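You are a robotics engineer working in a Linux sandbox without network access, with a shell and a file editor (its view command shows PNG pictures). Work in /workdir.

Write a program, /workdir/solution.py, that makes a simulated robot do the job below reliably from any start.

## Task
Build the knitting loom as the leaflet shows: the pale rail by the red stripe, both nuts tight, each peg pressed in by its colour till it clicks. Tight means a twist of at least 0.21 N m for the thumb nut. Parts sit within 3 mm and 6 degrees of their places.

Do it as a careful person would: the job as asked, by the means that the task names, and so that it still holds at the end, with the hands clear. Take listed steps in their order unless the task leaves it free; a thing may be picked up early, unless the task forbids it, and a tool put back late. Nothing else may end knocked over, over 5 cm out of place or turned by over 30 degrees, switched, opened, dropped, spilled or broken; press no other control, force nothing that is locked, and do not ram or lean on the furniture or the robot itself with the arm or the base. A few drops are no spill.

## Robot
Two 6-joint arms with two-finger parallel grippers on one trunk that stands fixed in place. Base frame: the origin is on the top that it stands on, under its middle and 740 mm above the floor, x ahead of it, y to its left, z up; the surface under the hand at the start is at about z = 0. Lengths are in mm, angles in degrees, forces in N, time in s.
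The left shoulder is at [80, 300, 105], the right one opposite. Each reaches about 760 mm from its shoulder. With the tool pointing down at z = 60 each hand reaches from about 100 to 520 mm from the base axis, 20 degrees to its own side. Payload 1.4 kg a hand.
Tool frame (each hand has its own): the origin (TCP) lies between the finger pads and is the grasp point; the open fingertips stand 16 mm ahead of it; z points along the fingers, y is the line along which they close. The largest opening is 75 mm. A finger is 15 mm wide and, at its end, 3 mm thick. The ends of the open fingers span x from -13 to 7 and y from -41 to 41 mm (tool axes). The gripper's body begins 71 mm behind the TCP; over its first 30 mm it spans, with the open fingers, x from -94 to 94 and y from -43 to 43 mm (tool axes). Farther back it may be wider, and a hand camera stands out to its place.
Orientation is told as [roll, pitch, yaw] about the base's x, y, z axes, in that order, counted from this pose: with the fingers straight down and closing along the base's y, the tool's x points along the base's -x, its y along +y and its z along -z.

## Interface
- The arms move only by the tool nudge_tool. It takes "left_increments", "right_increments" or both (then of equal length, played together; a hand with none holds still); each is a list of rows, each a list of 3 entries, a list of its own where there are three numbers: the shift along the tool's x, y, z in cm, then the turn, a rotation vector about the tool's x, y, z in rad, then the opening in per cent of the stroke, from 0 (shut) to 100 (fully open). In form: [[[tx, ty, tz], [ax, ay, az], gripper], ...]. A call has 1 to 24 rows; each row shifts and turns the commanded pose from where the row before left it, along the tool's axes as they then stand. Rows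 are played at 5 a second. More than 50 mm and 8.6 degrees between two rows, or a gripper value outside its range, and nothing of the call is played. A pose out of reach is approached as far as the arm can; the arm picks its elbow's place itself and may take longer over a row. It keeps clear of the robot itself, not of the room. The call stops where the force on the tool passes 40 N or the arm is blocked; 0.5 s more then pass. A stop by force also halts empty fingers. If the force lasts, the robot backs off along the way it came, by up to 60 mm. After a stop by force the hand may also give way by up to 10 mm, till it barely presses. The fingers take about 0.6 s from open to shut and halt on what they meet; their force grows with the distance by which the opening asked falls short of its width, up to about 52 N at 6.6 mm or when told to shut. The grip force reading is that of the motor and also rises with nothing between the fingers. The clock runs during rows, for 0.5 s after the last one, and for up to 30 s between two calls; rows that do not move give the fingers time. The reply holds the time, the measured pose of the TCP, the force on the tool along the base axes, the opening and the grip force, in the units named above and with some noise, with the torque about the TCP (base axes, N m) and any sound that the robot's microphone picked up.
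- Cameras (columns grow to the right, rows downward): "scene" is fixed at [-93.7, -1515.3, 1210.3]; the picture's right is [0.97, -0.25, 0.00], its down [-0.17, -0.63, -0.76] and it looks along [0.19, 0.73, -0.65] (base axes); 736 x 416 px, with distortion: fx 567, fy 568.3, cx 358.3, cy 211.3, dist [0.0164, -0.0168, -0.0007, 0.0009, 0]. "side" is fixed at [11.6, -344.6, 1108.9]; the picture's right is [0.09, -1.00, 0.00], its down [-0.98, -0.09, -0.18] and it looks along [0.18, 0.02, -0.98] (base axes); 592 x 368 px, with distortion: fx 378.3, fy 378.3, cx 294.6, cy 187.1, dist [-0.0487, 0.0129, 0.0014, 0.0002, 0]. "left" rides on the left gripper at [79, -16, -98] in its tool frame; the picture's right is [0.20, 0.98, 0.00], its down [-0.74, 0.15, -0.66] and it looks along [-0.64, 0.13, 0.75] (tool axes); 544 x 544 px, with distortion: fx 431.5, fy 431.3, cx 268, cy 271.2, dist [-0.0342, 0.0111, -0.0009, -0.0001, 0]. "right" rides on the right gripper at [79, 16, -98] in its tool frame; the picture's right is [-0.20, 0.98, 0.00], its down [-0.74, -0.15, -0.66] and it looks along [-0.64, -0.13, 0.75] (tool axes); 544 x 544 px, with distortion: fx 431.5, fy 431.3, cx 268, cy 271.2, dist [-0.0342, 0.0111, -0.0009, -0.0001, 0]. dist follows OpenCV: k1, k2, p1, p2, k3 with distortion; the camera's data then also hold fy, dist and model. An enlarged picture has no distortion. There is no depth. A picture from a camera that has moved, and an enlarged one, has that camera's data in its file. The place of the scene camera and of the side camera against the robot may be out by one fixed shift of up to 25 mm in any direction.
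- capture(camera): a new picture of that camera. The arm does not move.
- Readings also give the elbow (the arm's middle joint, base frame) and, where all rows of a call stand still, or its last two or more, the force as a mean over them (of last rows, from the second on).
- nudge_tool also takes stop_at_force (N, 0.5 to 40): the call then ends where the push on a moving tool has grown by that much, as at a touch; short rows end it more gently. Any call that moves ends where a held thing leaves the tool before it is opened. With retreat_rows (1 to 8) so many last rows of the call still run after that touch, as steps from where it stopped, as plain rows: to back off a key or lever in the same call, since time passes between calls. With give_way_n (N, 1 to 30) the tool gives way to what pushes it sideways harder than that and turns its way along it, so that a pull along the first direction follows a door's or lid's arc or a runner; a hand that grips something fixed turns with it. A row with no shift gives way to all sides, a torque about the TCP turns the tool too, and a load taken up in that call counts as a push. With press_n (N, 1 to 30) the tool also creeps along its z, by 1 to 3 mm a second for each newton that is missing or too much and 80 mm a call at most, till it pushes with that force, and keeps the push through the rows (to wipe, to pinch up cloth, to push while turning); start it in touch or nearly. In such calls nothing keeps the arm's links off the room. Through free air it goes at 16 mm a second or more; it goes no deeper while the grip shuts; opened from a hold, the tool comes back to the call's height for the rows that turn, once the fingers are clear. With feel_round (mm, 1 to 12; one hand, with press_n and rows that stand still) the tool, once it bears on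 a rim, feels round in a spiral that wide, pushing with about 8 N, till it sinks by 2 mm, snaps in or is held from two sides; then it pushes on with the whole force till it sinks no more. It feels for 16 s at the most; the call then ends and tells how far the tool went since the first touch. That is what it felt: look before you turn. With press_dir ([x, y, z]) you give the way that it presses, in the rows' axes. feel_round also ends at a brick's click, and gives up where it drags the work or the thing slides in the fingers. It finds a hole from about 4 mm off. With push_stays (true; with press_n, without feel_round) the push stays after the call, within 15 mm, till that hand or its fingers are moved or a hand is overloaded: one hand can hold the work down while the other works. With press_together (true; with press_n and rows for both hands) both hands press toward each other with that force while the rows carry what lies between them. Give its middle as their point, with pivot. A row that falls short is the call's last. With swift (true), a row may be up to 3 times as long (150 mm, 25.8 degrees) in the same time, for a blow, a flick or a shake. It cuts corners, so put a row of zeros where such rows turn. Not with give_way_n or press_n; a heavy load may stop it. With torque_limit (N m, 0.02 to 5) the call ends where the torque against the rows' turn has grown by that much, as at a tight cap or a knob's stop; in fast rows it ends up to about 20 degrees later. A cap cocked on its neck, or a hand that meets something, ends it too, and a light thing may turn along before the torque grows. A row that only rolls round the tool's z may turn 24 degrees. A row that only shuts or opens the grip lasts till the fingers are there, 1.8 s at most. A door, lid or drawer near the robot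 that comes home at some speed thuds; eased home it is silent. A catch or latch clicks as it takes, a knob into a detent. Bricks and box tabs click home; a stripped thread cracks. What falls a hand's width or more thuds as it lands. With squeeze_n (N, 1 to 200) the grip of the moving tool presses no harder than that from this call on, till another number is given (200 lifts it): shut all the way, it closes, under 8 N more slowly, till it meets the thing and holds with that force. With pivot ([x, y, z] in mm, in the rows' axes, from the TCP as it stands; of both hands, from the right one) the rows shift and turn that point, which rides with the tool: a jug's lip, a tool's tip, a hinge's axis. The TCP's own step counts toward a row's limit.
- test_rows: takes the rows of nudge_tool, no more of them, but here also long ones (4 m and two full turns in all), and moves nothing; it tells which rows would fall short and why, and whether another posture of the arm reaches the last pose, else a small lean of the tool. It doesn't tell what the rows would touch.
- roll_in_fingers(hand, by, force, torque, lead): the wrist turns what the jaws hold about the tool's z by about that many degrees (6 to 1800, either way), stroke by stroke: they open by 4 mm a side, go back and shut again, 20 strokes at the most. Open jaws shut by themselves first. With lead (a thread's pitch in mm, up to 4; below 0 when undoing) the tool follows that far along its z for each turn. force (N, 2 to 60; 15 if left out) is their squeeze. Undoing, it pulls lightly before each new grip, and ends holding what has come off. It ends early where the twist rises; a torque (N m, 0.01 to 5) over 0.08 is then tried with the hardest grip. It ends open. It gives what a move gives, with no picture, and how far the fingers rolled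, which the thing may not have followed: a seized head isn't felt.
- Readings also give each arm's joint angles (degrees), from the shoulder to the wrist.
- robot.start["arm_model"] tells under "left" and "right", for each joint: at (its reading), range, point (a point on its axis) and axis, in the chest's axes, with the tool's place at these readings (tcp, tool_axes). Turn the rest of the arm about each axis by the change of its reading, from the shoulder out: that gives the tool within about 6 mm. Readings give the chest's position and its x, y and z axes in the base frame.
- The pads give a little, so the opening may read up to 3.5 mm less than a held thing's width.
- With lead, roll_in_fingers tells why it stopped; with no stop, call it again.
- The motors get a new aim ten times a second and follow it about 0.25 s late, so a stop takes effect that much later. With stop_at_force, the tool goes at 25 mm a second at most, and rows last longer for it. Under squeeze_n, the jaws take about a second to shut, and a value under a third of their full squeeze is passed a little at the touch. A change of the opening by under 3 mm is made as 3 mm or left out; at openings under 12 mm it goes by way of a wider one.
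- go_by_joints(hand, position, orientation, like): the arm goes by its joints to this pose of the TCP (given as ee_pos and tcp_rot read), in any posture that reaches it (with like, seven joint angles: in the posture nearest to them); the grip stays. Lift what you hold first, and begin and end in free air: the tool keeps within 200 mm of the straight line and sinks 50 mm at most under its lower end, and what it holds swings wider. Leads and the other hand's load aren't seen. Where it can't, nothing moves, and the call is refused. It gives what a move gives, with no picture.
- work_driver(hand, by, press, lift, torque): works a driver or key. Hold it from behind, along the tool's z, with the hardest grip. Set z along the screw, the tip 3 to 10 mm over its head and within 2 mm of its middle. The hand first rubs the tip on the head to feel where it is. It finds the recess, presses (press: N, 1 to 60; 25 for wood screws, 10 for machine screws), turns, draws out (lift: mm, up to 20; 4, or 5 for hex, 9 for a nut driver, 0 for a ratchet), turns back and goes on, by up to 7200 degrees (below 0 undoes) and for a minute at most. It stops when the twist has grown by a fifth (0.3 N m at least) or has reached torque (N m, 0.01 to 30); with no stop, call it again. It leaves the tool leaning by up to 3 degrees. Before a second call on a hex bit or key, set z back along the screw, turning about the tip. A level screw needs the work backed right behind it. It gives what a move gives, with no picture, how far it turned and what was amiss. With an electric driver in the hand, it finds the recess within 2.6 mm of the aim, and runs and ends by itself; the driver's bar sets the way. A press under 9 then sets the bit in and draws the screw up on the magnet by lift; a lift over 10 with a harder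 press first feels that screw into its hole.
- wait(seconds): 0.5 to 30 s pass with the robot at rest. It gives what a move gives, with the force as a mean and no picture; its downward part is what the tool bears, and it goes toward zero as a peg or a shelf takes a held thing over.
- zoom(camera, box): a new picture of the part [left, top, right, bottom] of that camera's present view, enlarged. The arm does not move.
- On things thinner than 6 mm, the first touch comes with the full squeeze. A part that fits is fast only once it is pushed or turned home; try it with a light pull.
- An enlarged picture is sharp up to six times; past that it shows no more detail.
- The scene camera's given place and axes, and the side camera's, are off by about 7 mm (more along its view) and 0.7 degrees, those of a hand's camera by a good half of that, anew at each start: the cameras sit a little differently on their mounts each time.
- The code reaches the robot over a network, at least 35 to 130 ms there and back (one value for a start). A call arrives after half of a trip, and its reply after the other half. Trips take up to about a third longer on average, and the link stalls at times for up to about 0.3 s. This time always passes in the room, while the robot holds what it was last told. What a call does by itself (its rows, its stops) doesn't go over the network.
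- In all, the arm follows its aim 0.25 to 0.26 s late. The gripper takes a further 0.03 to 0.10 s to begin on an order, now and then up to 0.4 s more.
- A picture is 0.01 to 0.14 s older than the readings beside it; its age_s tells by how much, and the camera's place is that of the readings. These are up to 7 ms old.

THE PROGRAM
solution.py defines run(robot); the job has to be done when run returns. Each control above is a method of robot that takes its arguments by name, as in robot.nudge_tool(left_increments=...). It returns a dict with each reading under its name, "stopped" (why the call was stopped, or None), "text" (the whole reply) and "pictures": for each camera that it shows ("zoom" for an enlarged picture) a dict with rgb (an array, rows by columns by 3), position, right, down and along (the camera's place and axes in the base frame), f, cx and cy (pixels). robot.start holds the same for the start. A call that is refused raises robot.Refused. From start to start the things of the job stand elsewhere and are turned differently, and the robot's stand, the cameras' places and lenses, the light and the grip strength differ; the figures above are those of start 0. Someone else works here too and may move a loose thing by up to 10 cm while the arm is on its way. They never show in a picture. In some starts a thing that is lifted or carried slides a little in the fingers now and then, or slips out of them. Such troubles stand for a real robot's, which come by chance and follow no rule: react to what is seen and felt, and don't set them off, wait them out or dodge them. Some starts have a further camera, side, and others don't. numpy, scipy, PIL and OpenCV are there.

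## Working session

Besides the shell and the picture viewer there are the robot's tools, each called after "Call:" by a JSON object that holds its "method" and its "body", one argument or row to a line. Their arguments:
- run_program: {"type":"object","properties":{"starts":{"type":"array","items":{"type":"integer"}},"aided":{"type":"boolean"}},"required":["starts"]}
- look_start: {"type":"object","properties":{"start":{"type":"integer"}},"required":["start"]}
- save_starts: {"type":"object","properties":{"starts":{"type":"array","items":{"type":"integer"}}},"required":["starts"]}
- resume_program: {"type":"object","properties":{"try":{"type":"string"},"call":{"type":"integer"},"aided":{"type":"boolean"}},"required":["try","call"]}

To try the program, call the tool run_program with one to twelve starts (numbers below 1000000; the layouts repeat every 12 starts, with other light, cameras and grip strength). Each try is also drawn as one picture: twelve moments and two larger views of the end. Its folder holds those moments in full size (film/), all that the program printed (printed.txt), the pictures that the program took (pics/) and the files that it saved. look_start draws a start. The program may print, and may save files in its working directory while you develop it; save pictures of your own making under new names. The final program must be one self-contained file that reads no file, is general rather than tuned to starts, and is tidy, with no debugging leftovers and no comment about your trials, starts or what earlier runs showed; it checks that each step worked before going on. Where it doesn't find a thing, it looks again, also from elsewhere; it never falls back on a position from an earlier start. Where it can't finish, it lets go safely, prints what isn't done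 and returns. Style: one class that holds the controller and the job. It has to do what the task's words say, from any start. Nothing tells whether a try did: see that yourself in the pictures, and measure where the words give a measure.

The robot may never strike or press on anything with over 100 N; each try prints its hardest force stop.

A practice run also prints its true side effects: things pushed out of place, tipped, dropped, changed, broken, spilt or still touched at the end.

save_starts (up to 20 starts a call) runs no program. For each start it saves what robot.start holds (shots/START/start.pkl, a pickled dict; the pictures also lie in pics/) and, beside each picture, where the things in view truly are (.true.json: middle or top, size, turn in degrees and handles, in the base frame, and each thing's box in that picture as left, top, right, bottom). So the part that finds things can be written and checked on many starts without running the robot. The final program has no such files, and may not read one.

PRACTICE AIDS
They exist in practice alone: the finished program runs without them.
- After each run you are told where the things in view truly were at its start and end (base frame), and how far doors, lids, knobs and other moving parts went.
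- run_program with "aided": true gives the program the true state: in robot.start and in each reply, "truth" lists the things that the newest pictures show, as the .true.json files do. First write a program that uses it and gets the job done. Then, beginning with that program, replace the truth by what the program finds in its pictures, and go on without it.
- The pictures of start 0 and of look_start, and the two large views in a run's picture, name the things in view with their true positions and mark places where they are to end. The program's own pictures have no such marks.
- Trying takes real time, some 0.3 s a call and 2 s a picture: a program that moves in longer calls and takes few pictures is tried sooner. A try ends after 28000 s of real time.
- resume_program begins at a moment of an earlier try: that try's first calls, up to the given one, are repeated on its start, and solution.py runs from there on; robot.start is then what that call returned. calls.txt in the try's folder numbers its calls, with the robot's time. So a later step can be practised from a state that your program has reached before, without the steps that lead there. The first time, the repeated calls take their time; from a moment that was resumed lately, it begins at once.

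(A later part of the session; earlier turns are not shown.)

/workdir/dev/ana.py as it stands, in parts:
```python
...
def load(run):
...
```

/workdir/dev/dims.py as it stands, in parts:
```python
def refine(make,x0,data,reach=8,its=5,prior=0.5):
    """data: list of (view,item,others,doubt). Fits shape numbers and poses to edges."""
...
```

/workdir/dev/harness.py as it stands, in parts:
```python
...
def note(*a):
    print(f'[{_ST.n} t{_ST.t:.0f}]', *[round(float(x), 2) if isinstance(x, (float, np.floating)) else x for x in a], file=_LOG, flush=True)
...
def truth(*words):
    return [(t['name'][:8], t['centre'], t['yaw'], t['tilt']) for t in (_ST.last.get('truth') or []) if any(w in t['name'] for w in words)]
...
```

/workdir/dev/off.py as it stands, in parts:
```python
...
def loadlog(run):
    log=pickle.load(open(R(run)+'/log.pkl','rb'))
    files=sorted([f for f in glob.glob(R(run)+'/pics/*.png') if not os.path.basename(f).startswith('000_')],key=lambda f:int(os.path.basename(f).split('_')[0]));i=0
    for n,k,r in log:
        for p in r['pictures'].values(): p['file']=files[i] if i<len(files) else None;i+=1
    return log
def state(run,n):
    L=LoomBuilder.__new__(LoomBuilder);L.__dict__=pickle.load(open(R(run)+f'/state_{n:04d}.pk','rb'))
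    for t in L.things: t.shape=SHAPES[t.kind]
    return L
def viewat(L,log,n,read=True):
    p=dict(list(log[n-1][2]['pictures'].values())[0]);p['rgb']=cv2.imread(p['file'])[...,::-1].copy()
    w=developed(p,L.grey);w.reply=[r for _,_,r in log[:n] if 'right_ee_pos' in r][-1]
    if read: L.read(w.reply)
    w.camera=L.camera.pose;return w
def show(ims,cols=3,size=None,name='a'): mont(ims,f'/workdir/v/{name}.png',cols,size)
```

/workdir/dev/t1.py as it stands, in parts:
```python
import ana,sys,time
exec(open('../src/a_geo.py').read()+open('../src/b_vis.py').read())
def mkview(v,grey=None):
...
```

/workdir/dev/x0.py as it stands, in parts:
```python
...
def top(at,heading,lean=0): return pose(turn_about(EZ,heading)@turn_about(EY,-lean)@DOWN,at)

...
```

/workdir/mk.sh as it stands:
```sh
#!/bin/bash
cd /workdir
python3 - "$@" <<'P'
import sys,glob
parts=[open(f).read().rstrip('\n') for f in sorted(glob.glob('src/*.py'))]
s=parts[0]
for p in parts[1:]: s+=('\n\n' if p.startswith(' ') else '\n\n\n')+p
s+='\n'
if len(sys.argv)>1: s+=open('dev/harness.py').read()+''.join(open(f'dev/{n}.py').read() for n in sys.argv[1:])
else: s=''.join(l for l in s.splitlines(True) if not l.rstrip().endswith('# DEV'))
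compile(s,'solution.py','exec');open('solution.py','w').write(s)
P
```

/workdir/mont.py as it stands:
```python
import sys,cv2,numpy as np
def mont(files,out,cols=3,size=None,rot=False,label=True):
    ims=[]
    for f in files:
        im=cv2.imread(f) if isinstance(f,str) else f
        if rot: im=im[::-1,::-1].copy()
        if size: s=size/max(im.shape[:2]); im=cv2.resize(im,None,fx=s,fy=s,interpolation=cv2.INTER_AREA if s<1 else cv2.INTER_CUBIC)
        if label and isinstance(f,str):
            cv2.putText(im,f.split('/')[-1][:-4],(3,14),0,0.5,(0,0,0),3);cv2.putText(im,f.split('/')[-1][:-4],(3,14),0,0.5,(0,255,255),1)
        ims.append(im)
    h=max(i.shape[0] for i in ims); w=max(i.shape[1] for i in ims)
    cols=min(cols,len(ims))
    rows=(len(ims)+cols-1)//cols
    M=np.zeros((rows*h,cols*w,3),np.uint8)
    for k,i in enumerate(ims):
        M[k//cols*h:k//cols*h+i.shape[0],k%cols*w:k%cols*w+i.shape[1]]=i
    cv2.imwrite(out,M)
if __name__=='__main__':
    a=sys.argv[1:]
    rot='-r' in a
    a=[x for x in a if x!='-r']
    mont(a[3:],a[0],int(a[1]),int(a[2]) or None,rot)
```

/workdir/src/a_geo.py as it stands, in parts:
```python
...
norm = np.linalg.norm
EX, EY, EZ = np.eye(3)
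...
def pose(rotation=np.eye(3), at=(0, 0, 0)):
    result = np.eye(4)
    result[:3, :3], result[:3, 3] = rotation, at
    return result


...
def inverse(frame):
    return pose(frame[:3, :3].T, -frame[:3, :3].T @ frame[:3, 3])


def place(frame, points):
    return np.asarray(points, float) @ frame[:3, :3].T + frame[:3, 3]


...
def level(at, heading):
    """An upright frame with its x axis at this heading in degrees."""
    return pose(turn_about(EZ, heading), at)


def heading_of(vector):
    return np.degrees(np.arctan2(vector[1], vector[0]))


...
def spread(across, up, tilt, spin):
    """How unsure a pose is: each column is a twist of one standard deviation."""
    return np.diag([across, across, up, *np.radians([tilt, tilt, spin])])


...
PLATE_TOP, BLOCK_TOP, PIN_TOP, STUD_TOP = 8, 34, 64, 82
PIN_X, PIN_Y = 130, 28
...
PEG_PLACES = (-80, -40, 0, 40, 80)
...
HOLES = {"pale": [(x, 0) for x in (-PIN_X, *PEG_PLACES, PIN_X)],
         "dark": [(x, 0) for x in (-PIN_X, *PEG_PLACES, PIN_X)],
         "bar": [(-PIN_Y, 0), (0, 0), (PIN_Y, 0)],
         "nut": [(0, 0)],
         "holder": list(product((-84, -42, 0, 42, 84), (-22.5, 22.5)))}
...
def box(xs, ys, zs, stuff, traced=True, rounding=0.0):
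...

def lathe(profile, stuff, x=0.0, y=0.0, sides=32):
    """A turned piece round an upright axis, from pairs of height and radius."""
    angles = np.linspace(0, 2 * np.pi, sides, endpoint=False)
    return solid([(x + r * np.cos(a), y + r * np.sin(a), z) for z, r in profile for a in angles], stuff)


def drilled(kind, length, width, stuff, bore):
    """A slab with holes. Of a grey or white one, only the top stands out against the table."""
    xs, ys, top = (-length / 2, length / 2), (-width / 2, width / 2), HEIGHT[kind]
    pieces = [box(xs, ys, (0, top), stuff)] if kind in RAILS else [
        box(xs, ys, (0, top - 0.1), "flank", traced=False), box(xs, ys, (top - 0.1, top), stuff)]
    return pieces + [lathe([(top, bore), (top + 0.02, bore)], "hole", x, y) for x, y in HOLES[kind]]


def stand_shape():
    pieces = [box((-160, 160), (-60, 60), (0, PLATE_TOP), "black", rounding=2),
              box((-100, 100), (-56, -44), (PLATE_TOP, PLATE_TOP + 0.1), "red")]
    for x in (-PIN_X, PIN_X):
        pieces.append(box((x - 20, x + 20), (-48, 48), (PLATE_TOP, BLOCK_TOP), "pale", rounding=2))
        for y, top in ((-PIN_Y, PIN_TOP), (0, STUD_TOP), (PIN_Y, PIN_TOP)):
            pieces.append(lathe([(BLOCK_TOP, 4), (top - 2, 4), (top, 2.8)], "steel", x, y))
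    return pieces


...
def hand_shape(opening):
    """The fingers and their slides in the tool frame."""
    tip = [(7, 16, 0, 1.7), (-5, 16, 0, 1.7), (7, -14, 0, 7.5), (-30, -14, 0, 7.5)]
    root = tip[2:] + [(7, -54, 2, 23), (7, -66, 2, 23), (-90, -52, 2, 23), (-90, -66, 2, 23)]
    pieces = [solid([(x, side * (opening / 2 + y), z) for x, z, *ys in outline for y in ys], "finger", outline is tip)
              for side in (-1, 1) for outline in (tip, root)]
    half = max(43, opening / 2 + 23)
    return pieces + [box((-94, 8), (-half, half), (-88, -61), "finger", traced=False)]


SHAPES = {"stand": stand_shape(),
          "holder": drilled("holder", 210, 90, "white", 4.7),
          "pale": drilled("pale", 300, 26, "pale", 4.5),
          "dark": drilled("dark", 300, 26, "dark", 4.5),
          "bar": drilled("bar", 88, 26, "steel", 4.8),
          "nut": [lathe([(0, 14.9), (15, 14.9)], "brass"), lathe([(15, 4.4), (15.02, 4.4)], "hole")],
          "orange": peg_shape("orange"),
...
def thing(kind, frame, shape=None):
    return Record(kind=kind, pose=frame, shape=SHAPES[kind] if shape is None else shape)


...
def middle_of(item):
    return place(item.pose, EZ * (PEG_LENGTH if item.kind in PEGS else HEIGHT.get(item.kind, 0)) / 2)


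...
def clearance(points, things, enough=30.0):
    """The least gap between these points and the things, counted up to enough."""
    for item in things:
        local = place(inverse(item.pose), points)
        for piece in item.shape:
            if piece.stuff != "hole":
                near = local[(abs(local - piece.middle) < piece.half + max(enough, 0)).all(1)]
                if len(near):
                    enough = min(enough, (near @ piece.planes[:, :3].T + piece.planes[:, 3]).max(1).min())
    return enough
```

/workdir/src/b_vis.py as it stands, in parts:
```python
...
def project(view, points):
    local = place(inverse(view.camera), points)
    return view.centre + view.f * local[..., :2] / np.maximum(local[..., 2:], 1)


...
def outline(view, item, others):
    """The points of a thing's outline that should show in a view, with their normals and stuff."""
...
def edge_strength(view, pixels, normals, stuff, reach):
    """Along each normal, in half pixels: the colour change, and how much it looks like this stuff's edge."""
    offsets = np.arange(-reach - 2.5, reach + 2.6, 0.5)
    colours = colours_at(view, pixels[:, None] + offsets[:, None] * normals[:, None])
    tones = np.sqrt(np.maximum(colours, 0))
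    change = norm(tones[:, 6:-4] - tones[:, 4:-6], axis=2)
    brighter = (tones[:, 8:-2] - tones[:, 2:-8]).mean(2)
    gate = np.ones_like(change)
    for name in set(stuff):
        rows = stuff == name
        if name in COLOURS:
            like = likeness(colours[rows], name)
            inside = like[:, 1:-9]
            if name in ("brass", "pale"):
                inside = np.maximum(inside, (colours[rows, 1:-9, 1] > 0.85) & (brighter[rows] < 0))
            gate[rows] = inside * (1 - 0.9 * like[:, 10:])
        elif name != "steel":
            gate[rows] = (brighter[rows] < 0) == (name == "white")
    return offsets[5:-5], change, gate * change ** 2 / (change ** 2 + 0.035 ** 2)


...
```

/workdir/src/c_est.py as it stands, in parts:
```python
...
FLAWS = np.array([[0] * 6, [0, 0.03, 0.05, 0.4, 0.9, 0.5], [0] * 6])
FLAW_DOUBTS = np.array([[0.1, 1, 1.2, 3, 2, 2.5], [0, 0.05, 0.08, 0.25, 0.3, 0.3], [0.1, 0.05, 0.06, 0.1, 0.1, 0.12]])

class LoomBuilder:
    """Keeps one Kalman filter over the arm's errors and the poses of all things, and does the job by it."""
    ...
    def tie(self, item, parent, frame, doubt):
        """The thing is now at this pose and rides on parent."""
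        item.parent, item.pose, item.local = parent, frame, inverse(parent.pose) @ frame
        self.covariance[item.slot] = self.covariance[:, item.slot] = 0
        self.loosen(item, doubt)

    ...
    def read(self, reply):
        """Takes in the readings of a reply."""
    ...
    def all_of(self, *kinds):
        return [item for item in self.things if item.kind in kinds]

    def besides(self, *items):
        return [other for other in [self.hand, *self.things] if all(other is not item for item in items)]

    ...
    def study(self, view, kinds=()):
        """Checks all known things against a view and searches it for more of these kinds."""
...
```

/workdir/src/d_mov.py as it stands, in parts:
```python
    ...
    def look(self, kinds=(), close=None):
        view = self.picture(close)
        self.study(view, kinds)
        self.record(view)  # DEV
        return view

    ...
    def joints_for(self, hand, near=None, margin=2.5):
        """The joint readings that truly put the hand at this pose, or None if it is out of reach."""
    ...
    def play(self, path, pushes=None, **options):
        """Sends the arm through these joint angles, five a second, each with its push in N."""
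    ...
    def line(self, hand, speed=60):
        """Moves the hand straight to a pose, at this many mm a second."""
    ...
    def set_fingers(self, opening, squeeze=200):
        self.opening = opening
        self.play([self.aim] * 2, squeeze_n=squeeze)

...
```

```bash
cd /workdir && cat runs/014_start{6,3}/notes.txt | cut -c1-330
```

```text
[45 t54] {'stand': 1, 'holder': 1, 'pale': 1, 'dark': 1, 'bar': 2, 'nut': 2, 'orange': 5, 'teal': 5}
[53 t86] pick pale [-0.68  0.88 -0.66 -0.18  0.16  0.2 ]
[56 t89] width 25.8 52.2 True [ 0.33 -0.05 -1.34 -0.3  -0.02  0.21]
[63 t99] hover [-1.17 -0.53 40.05 -0.11  0.07  0.19]
[65 t103] 6 [ 0.56 -0.49 35.96 -0.11 -0.02 -0.31]
[66 t104] 2.5 [ 0.45 -0.55 32.86 -0.11 -0.02 -0.22]
[67 t105] in [-0.1  -0.65 23.96 -0.11 -0.02  0.08] [4.5, 0.7, 0.0]
[68 t107] down [ 0.39 -0.58 -0.29  0.2  -0.09  0.05] [3.2, 2.8, 16.4] [('knitting', [268.0, -250.0, 41.0], -94.0, 0), ('pale rai', [240.0, -249.0, 45.0], -94.0, 0), ('dark rai', [461.0, -297.0, 11.0], -88.0, 0), ('clamp ba', [279.0, -21.0, 7.0], -169.0, 0), ('clamp ba', [131.0, -123.0, 7.0], 13.0, 0)]
[72 t111] left True [ 0.46 -0.09 -0.16  0.02  0.14  0.01]
[85 t138] pick dark [-1.23 -0.05 -0.37 -0.11  0.24 -0.07]
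[88 t140] width 25.8 52.6 True [ 0.68  0.21 -0.88 -0.74  0.37  0.07]
[96 t155] hover [-1.06 -0.49 40.18  0.03  0.22  0.05]
[98 t159] 6 [-1.   -0.61 34.81  0.04  0.01  0.35]
[99 t160] 2.5 [-0.67 -0.86 32.81  0.04  0.01  0.25]
[100 t162] in [-1.25  0.11 26.43  0.14  0.01  0.34] [-0.8, 0.3, 1.0]
[101 t163] down [-1.48  0.14 -0.14  0.15  0.01  0.34] [4.2, 1.5, 9.3] [('knitting', [268.0, -250.0, 41.0], -94.0, 0), ('pale rai', [240.0, -249.0, 45.0], -94.0, 0), ('dark rai', [296.0, -251.0, 45.0], 87.0, 1), ('clamp ba', [279.0, -21.0, 7.0], -169.0, 0), ('clamp ba', [131.0, -123.0, 7.0], 13.0, 0)]
[105 t167] left True [-0.53  0.05  0.44 -0.01 -0.03  0.16]
[112 t178] pick bar [-1.08  1.31  0.41 -0.26  0.04  0.29]
[115 t180] width 25.2 52.3 True [ 1.65 -0.1  -0.56  0.53  0.24  0.42]
[124 t197] hover [-0.13 -0.2  35.67 -0.12  0.46 -0.17]
[126 t201] 6 [-1.62  1.29 31.35  0.2   0.08  0.42]
[127 t202] 2.5 [-1.29  0.88 28.15  0.    0.07  0.32]
[128 t204] in [-1.75 -0.12 21.78 -0.18 -0.14  0.51] [1.6, -0.6, 2.0]
[129 t205] down [-0.93 -0.86 -0.15 -0.17 -0.34  0.4 ] [5.7, -1.4, 17.1] [('knitting', [268.0, -250.0, 41.0], -94.0, 0), ('pale rai', [240.0, -249.0, 45.0], -94.0, 0), ('dark rai', [296.0, -251.0, 45.0], 87.0, 0), ('clamp ba', [259.0, -379.0, 63.0], 87.0, 0), ('clamp ba', [131.0, -123.0, 7.0], 13.0, 0)]
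[133 t209] left True [-0.56 -0.84  0.64 -0.01 -0.1   0.36]
[141 t223] pick bar [-0.21 -1.82 -0.18 -0.36  0.17 -0.49]
[144 t226] width 25.2 52.1 True [-0.38 -0.14 -0.84  0.81  0.54  0.43]
[152 t239] hover [ 0.75 -0.79 35.18 -0.2   0.19  0.28]
[155 t246] 6 [-0.16 -0.4  31.45  0.13 -0.07 -0.01]
[156 t247] 2.5 [-0.18 -0.59 28.45  0.13  0.02 -0.01]
[157 t248] in [-0.37 -0.11 23.4   0.33  0.13 -0.02] [-0.1, -0.3, 1.5]
[158 t250] down [ 0.35 -0.46  0.47 -0.16 -0.09 -0.11] [3.5, 1.0, 9.4] [('knitting', [268.0, -250.0, 41.0], -94.0, 0), ('pale rai', [240.0, -249.0, 45.0], -94.0, 0), ('dark rai', [296.0, -251.0, 45.0], 87.0, 0), ('clamp ba', [259.0, -379.0, 63.0], 87.0, 0), ('clamp ba', [276.0, -120.0, 63.0], -94.0, 1)]
[162 t254] left True [ 0.3  -0.58  0.86 -0.02 -0.02 -0.09]
[170 t267] pick nut [ 0.08 -0.62 -0.46 -0.06 -0.05  0.07]
[173 t270] width 28.2 51.8 True [-0.27 -0.09 -0.61 -0.39  0.59  0.13]
[179 t276] hover [ 0.88  1.03 21.07  0.15 -0.15  0.16]
[181 t281] 6 [-0.06 -0.46 18.54  0.02 -0.14  0.07]
[182 t282] 2.5 [-0.21  0.05 14.76  0.02 -0.14  0.07]
[183 t283] in [ 0.45 -0.99 10.47  0.02 -0.14  0.07] [2.4, 2.7, 14.4]
[184 t283] [('thumb nu', [275.0, -121.0, 90.0], 93.0, 1)]
[185 t352] !! roll_in_fingers ['fingers rolled: 357.0', 'strokes: 8']
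[185 t352] [  -3.99   -0.83    2.03   -1.79    1.26 -111.11] [0.05, 0.0, 0.05] [2.0, 2.1, 1.0] [29.6, 1.5, 0.0, 111.6, 67.6, 86.0, 93.4] 66.6
[186 t352] [('knitting', [268.0, -250.0, 41.0], -94.0, 0), ('thumb nu', [276.0, -120.0, 84.0], 101.0, 0)]
[187 t433] !! roll_in_fingers ['fingers rolled: 360.0', 'strokes: 6']
[187 t433] [  -1.65   -0.09    5.45   -0.77    1.49 -107.44] [-0.01, -0.01, 0.06] [3.5, 2.1, 0.3] [29.5, 1.6, 0.0, 110.5, 68.3, 86.8, 89.7] 74.8
[188 t433] [('knitting', [268.0, -250.0, 41.0], -94.0, 0), ('thumb nu', [276.0, -120.0, 83.0], 110.0, 0)]
[189 t501] !! roll_in_fingers ['fingers rolled: 221.0', 'strokes: 7']
[189 t501] [   1.31    0.38    1.76   -1.85    0.79 -134.66] [0.04, 0.07, 0.07] [2.6, 1.8, 0.2] [29.5, -2.1, 0.0, 115.2, 68.1, 86.0, 116.9] 44.9
[190 t501] [('knitting', [268.0, -250.0, 41.0], -94.0, 0), ('thumb nu', [276.0, -120.0, 82.0], -100.0, 0)]
[190 t501] cpu 38.43
[45 t53] {'stand': 1, 'holder': 1, 'pale': 1, 'dark': 1, 'bar': 2, 'nut': 2, 'orange': 5, 'teal': 5}
[54 t86] pick pale [-0.08  0.46  1.24  0.28  0.14 -0.08]
[57 t88] width 25.7 55.1 True [ 0.36 -0.03  0.79 -0.29 -0.13 -0.07]
[66 t107] hover [-0.38 -0.44 40.05 -0.11 -0.03  0.24]
[69 t113] 6 [-0.51 -1.52 35.94 -0.21 -0.03  0.43]
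[70 t114] 2.5 [-0.86  0.21 31.65 -0.11 -0.02  0.33]
[71 t115] in [-0.63  0.01 25.53 -0.12 -0.12  0.22] [-0.3, -0.2, 0.9]
[72 t116] down [ 0.06 -0.3  -0.09 -0.02 -0.1   0.01] [2.3, 2.1, 15.4] [('knitting', [265.0, -253.0, 41.0], -89.0, 0), ('pale rai', [237.0, -253.0, 45.0], 91.0, 0), ('dark rai', [468.0, -142.0, 11.0], -95.0, 0), ('clamp ba', [401.0, -12.0, 7.0], 176.0, 0), ('clamp ba', [140.0, -76.0, 7.0], 57.0, 0)]
[76 t120] left True [-0.1  -0.56  0.57 -0.3  -0.05 -0.02]
[83 t129] pick dark [-2.15 -0.9  -0.77 -0.06  0.16 -0.06]
[86 t131] width 25.7 55.3 True [-1.52 -0.04 -0.52 -0.51 -0.06 -0.09]
[93 t140] hover [ 0.17  0.47 39.84  0.01 -0.01  0.13]
[95 t144] 6 [ 0.17 -0.15 36.03 -0.3  -0.01 -0.09]
[96 t145] 2.5 [ 0.7  -0.36 31.34 -0.29 -0.01 -0.1 ]
[97 t146] in [-0.01 -0.11 25.28 -0.19  0.09 -0.09] [-0.7, 0.3, 0.8]
[98 t148] down [ 0.41 -0.51 -0.6  -0.46  0.   -0.03] [2.2, 1.8, 13.1] [('knitting', [265.0, -253.0, 41.0], -89.0, 0), ('pale rai', [237.0, -253.0, 45.0], 91.0, 0), ('dark rai', [293.0, -253.0, 45.0], -89.0, 0), ('clamp ba', [401.0, -12.0, 7.0], 176.0, 0), ('clamp ba', [140.0, -76.0, 7.0], 57.0, 0)]
[102 t151] left True [ 0.4  -0.38  0.08 -0.15 -0.   -0.06]
[110 t164] pick bar [-0.33 -0.85 -0.53 -0.09  0.1  -0.16]
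[113 t166] width 25.2 55.1 True [ 0.32 -0.13 -1.13  0.28  0.19 -0.04]
[121 t179] hover [-0.5  -0.41 35.53  0.07 -0.   -0.04]
[125 t188] 6 [ 0.13  0.09 32.04 -0.03 -0.   -0.14]
[126 t189] 2.5 [-0.12 -0.77 28.03 -0.12  0.1  -0.14]
[127 t190] in [-0.07  0.4  21.74 -0.13  0.   -0.14] [0.4, 0.5, 1.7]
[128 t192] down [-0.29 -1.01  0.44 -0.23  0.   -0.14] [4.7, -0.4, 13.5] [('knitting', [265.0, -253.0, 41.0], -89.0, 0), ('pale rai', [237.0, -253.0, 45.0], 91.0, 0), ('dark rai', [293.0, -253.0, 45.0], -89.0, 0), ('clamp ba', [401.0, -12.0, 7.0], 176.0, 0), ('clamp ba', [267.0, -382.0, 63.0], -89.0, 1)]
[132 t195] left True [-0.55 -0.91  0.74  0.08 -0.1  -0.13]
[132 t195] Traceback (most recent call last):
  File "solution.py", line 987, in run
    try: main(_Robot(robot))
         ~~~~^^^^^^^^^^^^^^^
  File "solution.py", line 1032, in main
    pick(L,item,local,26);H,off=put(L,item,stand,goal,entry,26);L.line(H(-2),25);note('down',off(),L.reply['right_force'],truth('rail','bar','stand'));leave(L,item,stand,goal,26)
    ~~~~^^^^^^^^^^^^^^^^^
  File "solution.py", line 1007, in pick
    L.opening=75;L.travel(G(55));L.look();L.look(close=middle_of(item));L.snap();L.opening=w+12;L.travel(G(HEIGHT.get(item.kind,16)+6));L.settle(G(HEIGHT.get(item.kind,16)+6),tolerance=1.5);L.look();L.line(G(0),30)
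                 ~~~~~~~~^^^^^^^
  File "solution.py", line 895, in travel
    raise RuntimeError("a pose is out of reach")
RuntimeError: a pose is out of reach

[132 t195] cpu 30.03
```

```bash
cd /workdir && tail -12 runs/014_start6/calls.txt | cut -c1-150; head -3 runs/014_start6/calls.txt | cut -c1-200; ls runs/014_start6/*.pk; cd runs/014_start6; python3 ../../mont.py ../../v/a.png 4 500 ov_00{56,62,63,72}_* ov_0{115,123,124,133,165,173,179,184}_*
```

```text
179 277.1 s zoom
180 279.9 s nudge_tool
181 281.0 s nudge_tool
182 281.8 s nudge_tool
183 283.1 s nudge_tool
184 283.2 s zoom
185 352.3 s roll_in_fingers
186 352.4 s capture
187 432.8 s roll_in_fingers
188 432.9 s capture
189 501.0 s roll_in_fingers
190 501.1 s capture
1 1.9 s nudge_tool
2 3.8 s nudge_tool
3 3.9 s capture
runs/014_start6/state_0045.pk
runs/014_start6/state_0048.pk
runs/014_start6/state_0063.pk
runs/014_start6/state_0076.pk
runs/014_start6/state_0096.pk
runs/014_start6/state_0108.pk
runs/014_start6/state_0124.pk
runs/014_start6/state_0136.pk
runs/014_start6/state_0152.pk
runs/014_start6/state_0165.pk
runs/014_start6/state_0179.pk
runs/014_start6/state_0184.pk
```

View /workdir/v/a.png

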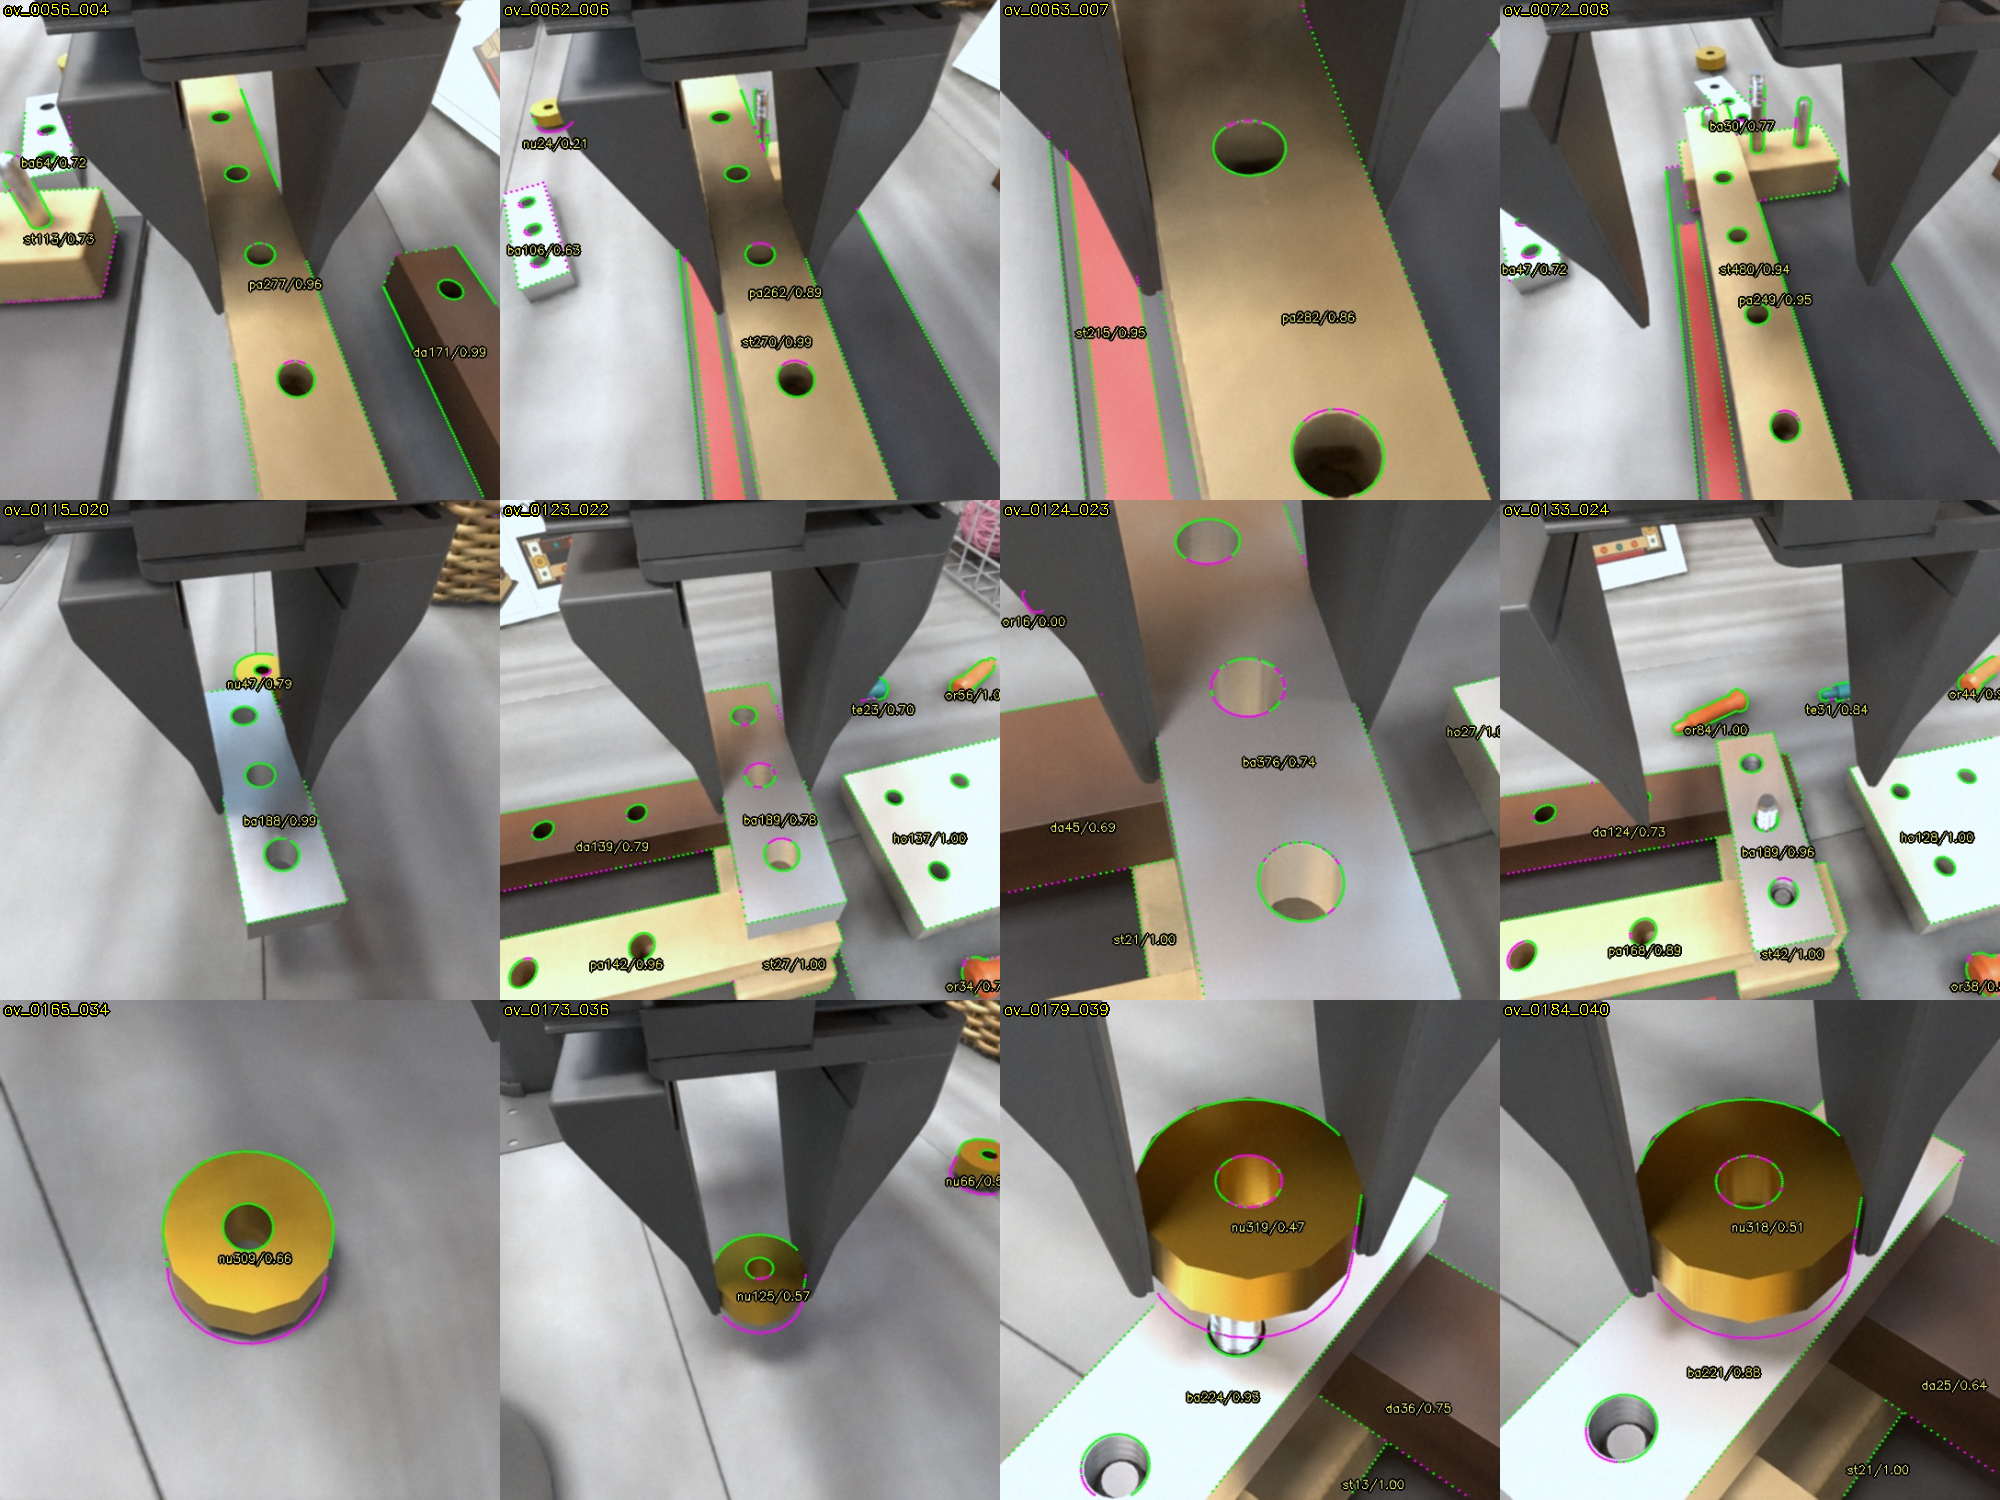

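```bash
cd /workdir/dev && cat > t5.py <<'E'
exec(open('/workdir/dev/off.py').read());exec(open('/workdir/dev/dims.py').read())
run='014_start6';log=loadlog(run)
def D(n,kind,doubt):
    L=state(run,n);w=viewat(L,log,n);p=min(L.all_of(kind),key=lambda p:norm(project(w,middle_of(p))-272));return (w,p,L.besides(p),doubt)
refine(lambda x:[lathe([(x[0],x[1]),(15,x[1])],'brass'),lathe([(15,x[2]),(15.02,x[2])],'steel')],[4.5,14.7,4.4],[D(165,'nut',spread(1,.2,.2,0)),D(179,'nut',spread(1,1,1,0)),D(184,'nut',spread(1,1,1,0))],prior=1)
def bar(x): return [box((-x[0],x[0]),(-x[1],x[1]),(0,13.9),'flank',False),box((-x[0],x[0]),(-x[1],x[1]),(13.9,14),'steel')]+[lathe([(14,r),(14.02,r)],'hole',p) for p,r in((-x[2],x[3]),(0,x[4]),(x[2],x[3]))]
refine(bar,[44,13,28,4.8,4.8],[D(108,'bar',spread(1,.2,.2,1)),D(136,'bar',spread(1,.2,.2,1)),D(152,'bar',spread(1,1,1,1))])
def rail(x): return [box((-150,150),(-x[0],x[0]),(0,22),'steel')]+[lathe([(22,x[1]),(22.02,x[1])],'hole',p*x[2]) for p in(-2,-1,0,1,2)]
refine(rail,[13,4.5,40],[D(48,'pale',spread(1,.2,.2,1)),D(76,'dark',spread(1,.2,.2,1)),D(63,'pale',spread(1,.5,1,1))])
ims=[]
L=state(run,45)
for n in (47,17,173,179):
    w=viewat(L,log,n);im=np.clip(w.rgb[...,::-1]**.7*255,0,255).astype(np.uint8).copy();im=cv2.resize(im,None,fx=1.8,fy=1.8)
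    for p in L.hand.shape:
        P=place(L.hand.pose,p.points)
        if place(inverse(w.camera),P)[:,2].min()>5: cv2.polylines(im,[cv2.convexHull(((project(w,P)+.5)*1.8).astype(np.int32))],True,(0,255,0),1)
    ims.append(im[::-1,::-1].copy())
show(ims,2)
data={k:[] for k in('stand','holder','pale')}
for run in ('014_start6','014_start3','012_start7'):
    log=loadlog(run);L=state(run,45)
    for n in range(3,46,2):
        w=viewat(L,log,n);L.study(w);w.camera=L.camera.pose
        for k in data:
            p=L.all_of(k)[0]
            if len(outline(w,p,L.besides(p))[0])>(330 if k=='stand' else 170): data[k].append((w,thing(k,p.pose),[thing(o.kind,o.pose,o.shape) for o in L.besides(p)],spread(.5,.5,.15,.15)))
print({k:len(v) for k,v in data.items()})
def stand(x):
    P=[box((-x[0],x[0]),(-x[1],x[1]),(0,x[2]),'black',rounding=x[3]),box((-x[4],x[4]),(x[5],x[6]),(x[2],x[2]+x[7]),'red')]
    for s in(-1,1):
        P.append(box((s*x[8],s*x[9]),(-x[10],x[10]),(x[2],x[11]),'pale',rounding=x[12]))
        for y,t in((-x[13],x[14]),(0,x[15]),(x[13],x[14])):P.append(lathe([(x[11],x[16]),(t-2,x[16]),(t,2.8)],'steel',s*x[17],y))
    return P
refine(stand,[160,60,8,2,100,-56,-44,.3,110,150,48,34,2,28,64,82,4,130],data['stand'][::2],3,3,prior=[1,1,.01,.5,1,1,1,.03,1,1,1,1,.5,1,1,1,1,1])
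refine(lambda x:[box((-x[0],x[0]),(-x[1],x[1]),(0,17.9),'flank',False),box((-x[0],x[0]),(-x[1],x[1]),(17.9,18),'white')]+[lathe([(18,x[2]),(18.02,x[2])],'hole',a,b) for a,b in HOLES['holder']],[105,45,4.7],data['holder'],3,3)
refine(lambda x:[box((-x[0],x[0]),(-x[1],x[1]),(0,22),'pale')]+[lathe([(22,r),(22.02,r)],'hole',a) for a,r in [(-x[4],x[3]),(x[4],x[3])]+[(p,x[2]) for p in PEG_PLACES]],[150,13,4.5,4.5,130],data['pale'],3,3)
E
python3 t5.py
```

```text
[ 4.51 14.67  4.34] rms 0.54
[44.03 13.08 28.    4.56  4.53] rms 0.29
[12.96  4.26 40.05] rms 0.37
{'stand': 22, 'holder': 7, 'pale': 20}
[160.12  60.03   8.     2.74  99.97 -56.27 -43.95   0.29 109.73 150.12  48.05  33.93   1.69  28.06  64.04  82.71   3.71 130.1 ] rms 0.37
[105.06  45.14   4.34] rms 0.16
[149.98  12.98   3.98   4.22 130.  ] rms 0.24/workdir/dev/t5.py:13: RuntimeWarning: invalid value encountered in power
  w=viewat(L,log,n);im=np.clip(w.rgb[...,::-1]**.7*255,0,255).astype(np.uint8).copy();im=cv2.resize(im,None,fx=1.8,fy=1.8)
/workdir/dev/t5.py:13: RuntimeWarning: invalid value encountered in cast
  w=viewat(L,log,n);im=np.clip(w.rgb[...,::-1]**.7*255,0,255).astype(np.uint8).copy();im=cv2.resize(im,None,fx=1.8,fy=1.8)
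```

View /workdir/v/a.png

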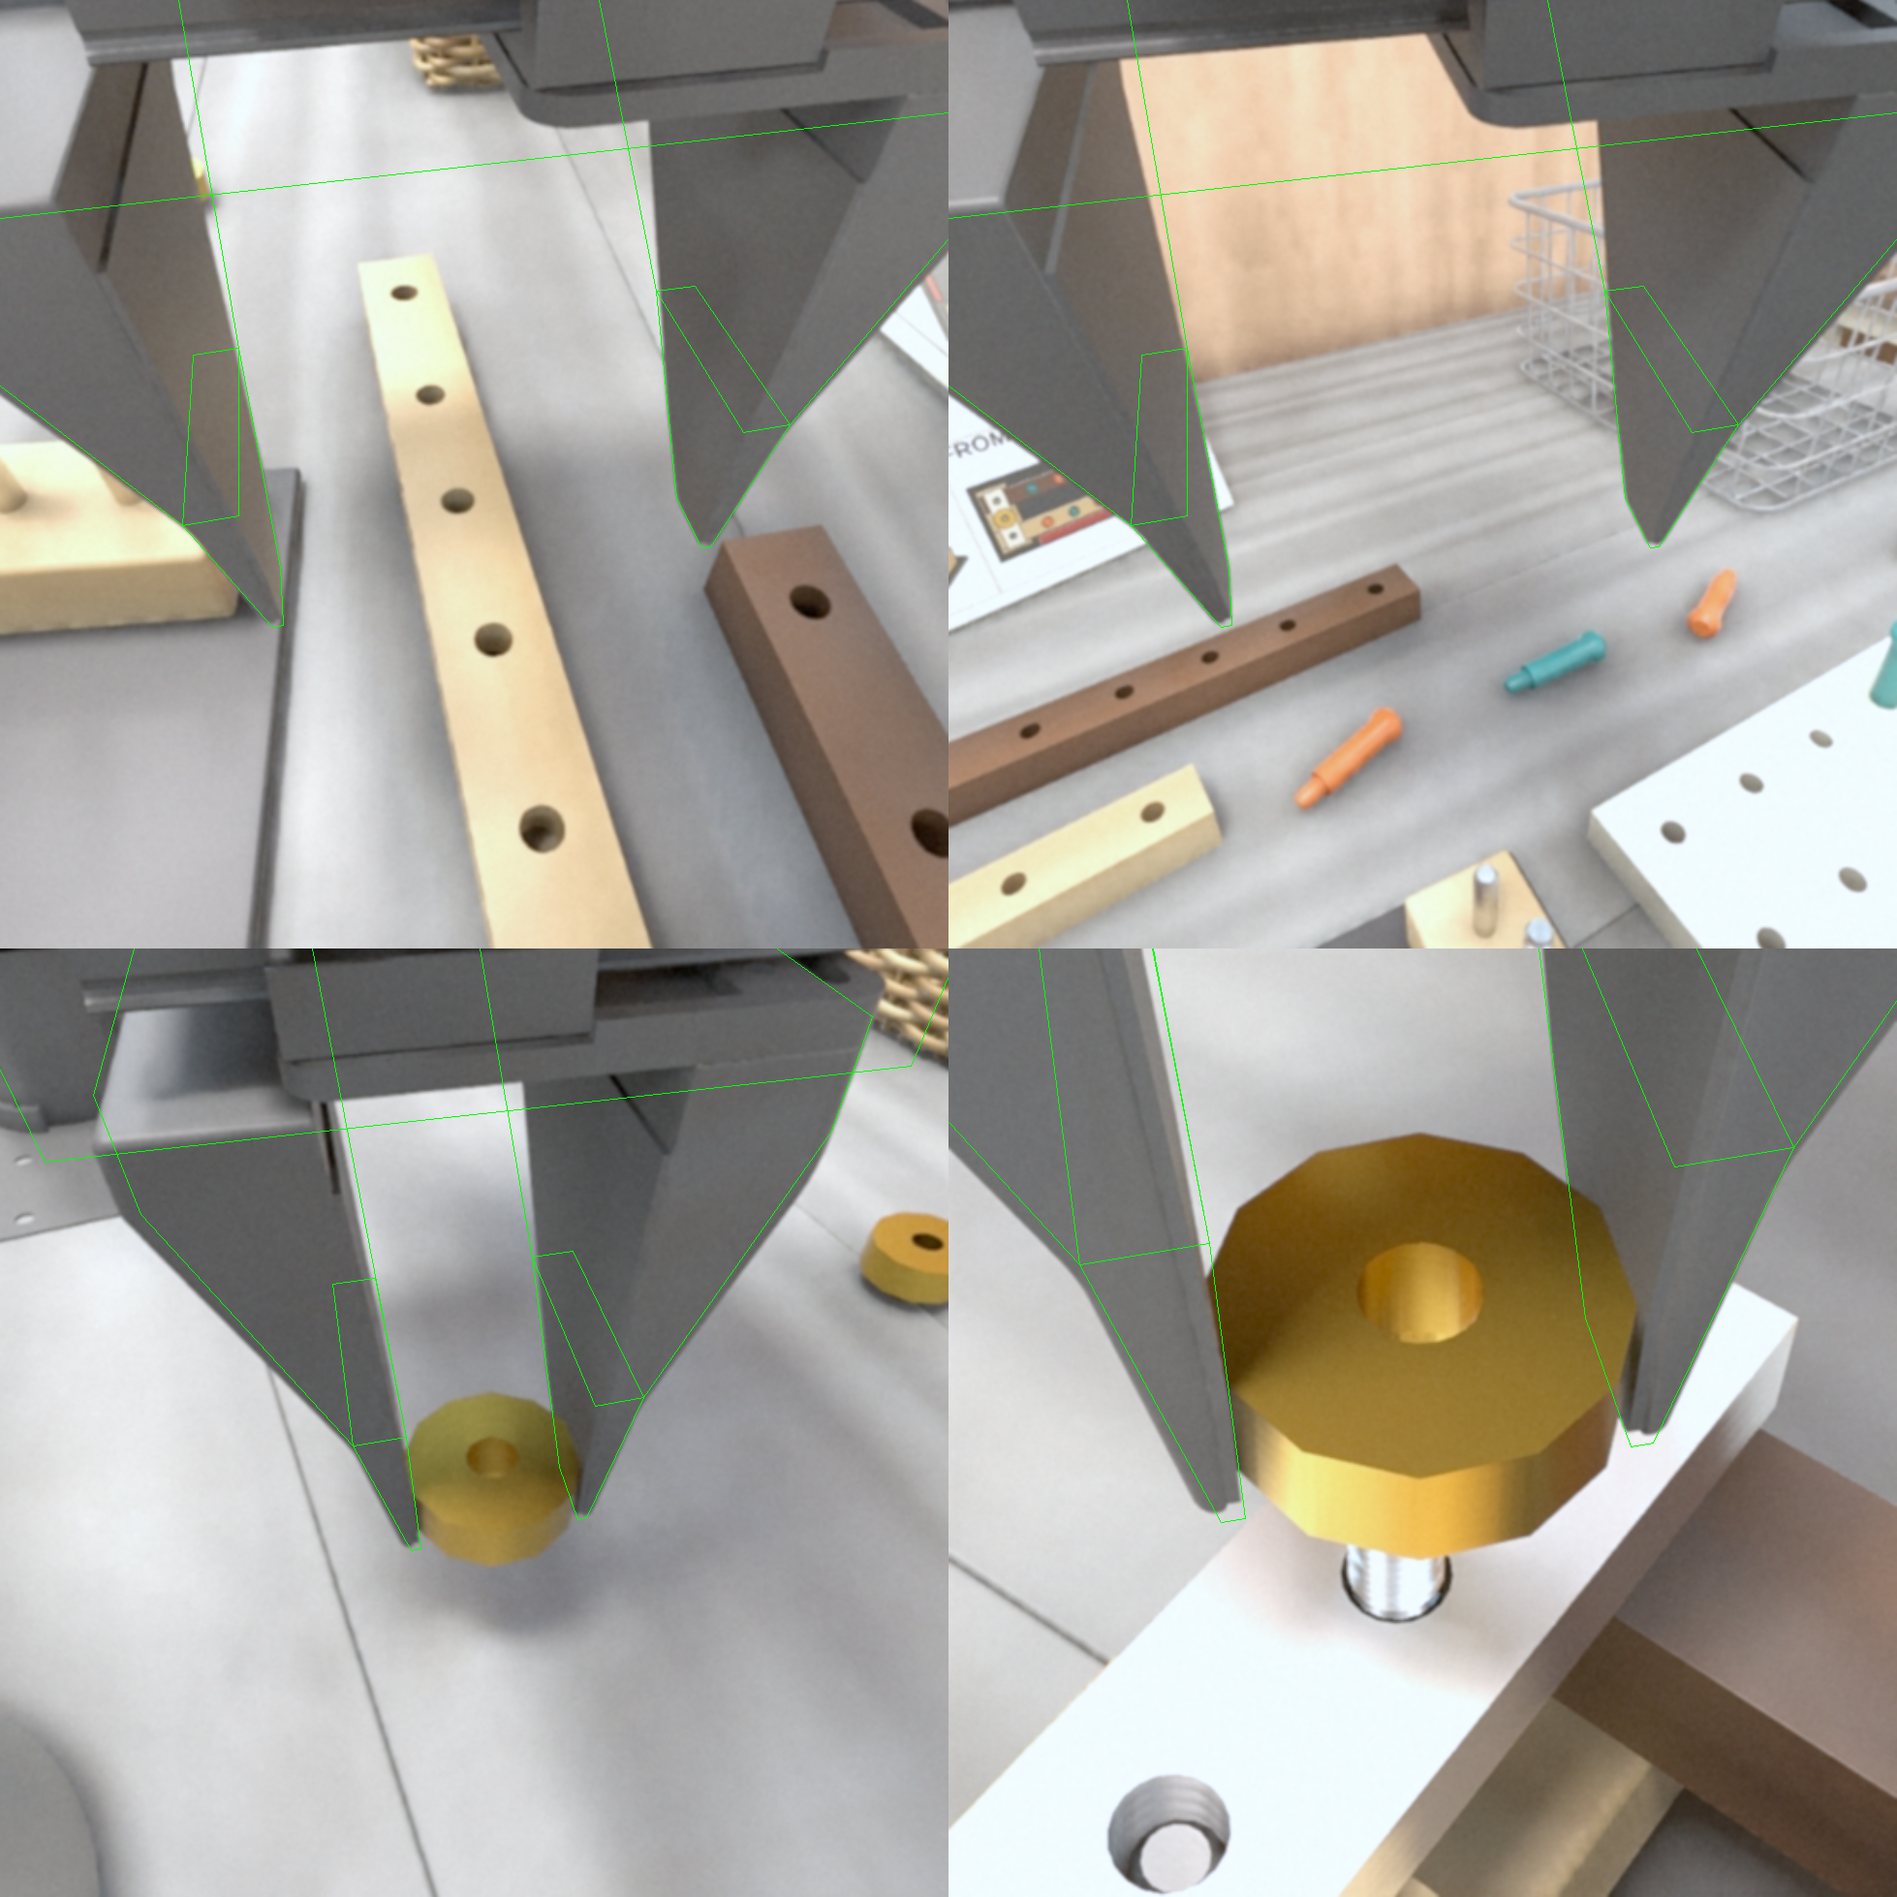

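```bash
cd /workdir && python3 - <<'E'
a=open('src/a_geo.py').read()
a=a.replace('"white", 4.7)','"white", 4.5)').replace('"pale", 4.5)','"pale", 4.22)').replace('"dark", 4.5)','"dark", 4.22)').replace('"steel", 4.8)','"steel", 4.55)')
a=a.replace('''"nut": [lathe([(0, 14.9), (15, 14.9)], "brass"), lathe([(15, 4.4), (15.02, 4.4)], "hole")],''','''"nut": [lathe([(4.5, 14.67), (15, 14.67)], "brass"), lathe([(0, 8), (4.5, 8)], "collar", traced=False),
                  lathe([(15, 4.35), (15.02, 4.35)], "bore")],''')
a=a.replace("x=0.0, y=0.0, sides=32)","x=0.0, y=0.0, sides=32, traced=True)").replace("for z, r in profile for a in angles], stuff)","for z, r in profile for a in angles], stuff, traced)")
a=a.replace('''    return pieces + [lathe([(top, bore), (top + 0.02, bore)], "hole", x, y) for x, y in HOLES[kind]]''','''    lining = "bore" if stuff == "steel" else "hole"
    return pieces + [lathe([(top, bore), (top + 0.02, bore)], lining, x, y) for x, y in HOLES[kind]]''')
a=a.replace('"black", rounding=2)','"black", rounding=2.6)').replace('"pale", rounding=2)','"pale", rounding=1.6)').replace("(-56, -44), (PLATE_TOP, PLATE_TOP + 0.1)","(-56.1, -44), (PLATE_TOP, PLATE_TOP + 0.3)")
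a=a.replace('''        for y, top in ((-PIN_Y, PIN_TOP), (0, STUD_TOP), (PIN_Y, PIN_TOP)):
            pieces.append(lathe([(BLOCK_TOP, 4), (top - 2, 4), (top, 2.8)], "steel", x, y))
''','''        for y, top, tip in ((-PIN_Y, PIN_TOP, 2.8), (0, STUD_TOP, 3.5), (PIN_Y, PIN_TOP, 2.8)):
            pieces.append(lathe([(BLOCK_TOP, 3.9), (top - 2, 3.9), (top, tip)], "steel", x, y))
''')
a=a.replace('if piece.stuff != "hole":','if piece.stuff not in ("hole", "bore"):')
a=a.replace("tip = [(7, 16, 0, 1.7), (-5, 16, 0, 1.7),","tip = [(6.5, 16, 0, 1.9), (-5, 16, 0, 1.9),")
a=a.replace("[(7, -54, 2, 23), (7, -66, 2, 23), (-90, -52, 2, 23), (-90, -66, 2, 23)]","[(7, -54, 2, 24), (7, -66, 2, 24), (-90, -52, 4, 24), (-90, -66, 4, 24)]")
open('src/a_geo.py','w').write(a)
b=open('src/b_vis.py').read()
b=b.replace('elif name != "steel":','elif name not in ("steel", "bore"):')
open('src/b_vis.py','w').write(b)
c=open('src/c_est.py').read()
c=c.replace("[0.1, 0.05, 0.06, 0.1, 0.1, 0.12]","[0.1, 0.05, 0.07, 0.12, 0.15, 0.2]")
open('src/c_est.py','w').write(c)
open('dev/harness.py','a').write('''def resumed(robot, run, n):
    L = LoomBuilder.__new__(LoomBuilder); L.__dict__ = _pk.load(open(f'/workdir/runs/{run}/state_{n:04d}.pk', 'rb')); L.robot = robot; _ST.n = n
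    for t in L.things: t.shape = SHAPES[t.kind]
    s = int(run.split('start')[1]); import json
    p = json.load(open(f'/workdir/runs/{run}/pics/000_right.json')) if _os.path.exists(f'/workdir/runs/{run}/pics/000_right.json') else None
    if p: robot.start.setdefault('pictures', {})['right'] = {**p, 'rgb': np.zeros((544, 544, 3), np.uint8)}
    L.read(robot.wait(seconds=0.5)); return L
''')
E
cat runs/014_start6/pics/000_right.json; cat > dev/x5.py <<'E'
def main(robot):
    L=resumed(robot,'014_start6',184);stand=L.all_of('stand')[0];nut=L.held
    az=heading_of(nut.pose[:2,3]-(60,-300))
    def H(a,z): return top(place(stand.pose,(-130,0,z+19)),az-a)
    def arc(a,b,z,step=20):
        Q=[L.aim]
        for t in np.linspace(a,b,2+int(abs(b-a)/step))[1:]: Q.append(L.joints_for(H(t,z),Q[-1],0))
        return Q[1:]
    def st(s): note(s,'hand',place(inverse(stand.pose),L.hand.pose[:3,3])-(-130,0,19),'dq6',(L.aim-L.joints)[5],'T',L.reply['right_torque'],L.reply['right_force'],L.width,L.reply['right_gripper_force'])
    a=az-45;z=80;L.lead[:]=0
    for i in range(14):
        Q=arc(a,100,z);L.play(Q,[-2*EZ]*len(Q),swift=True);st('turned')
        L.set_fingers(42);L.held=None;L.tie(nut,stand,stand.pose@level((-130,0,z-.5),0),spread(.3,1.5,.5,0))
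        a=-100;L.play(arc(100,a,z),swift=True);L.look(close=nut.pose[:3,3]);z=nut.local[2,3];note('nut',nut.seen,nut.local[:3,3],truth('nut','stand'))
        L.line(H(a,z));L.snap();L.set_fingers(0,8)
E
./mk.sh x0 x5
```

```text
{"position": [320.2, -279.6, 227.4], "right": [0.2106, 0.9776, 0.0091], "down": [0.7337, -0.1642, 0.6595], "along": [0.6461, -0.1322, -0.7517], "f": 431.5, "cx": 268.0, "cy": 271.2, "fy": 431.3, "dist": [-0.0342, 0.0111, -0.0009, -0.0001, 0], "model": "radial", "age_s": 0.042}
```

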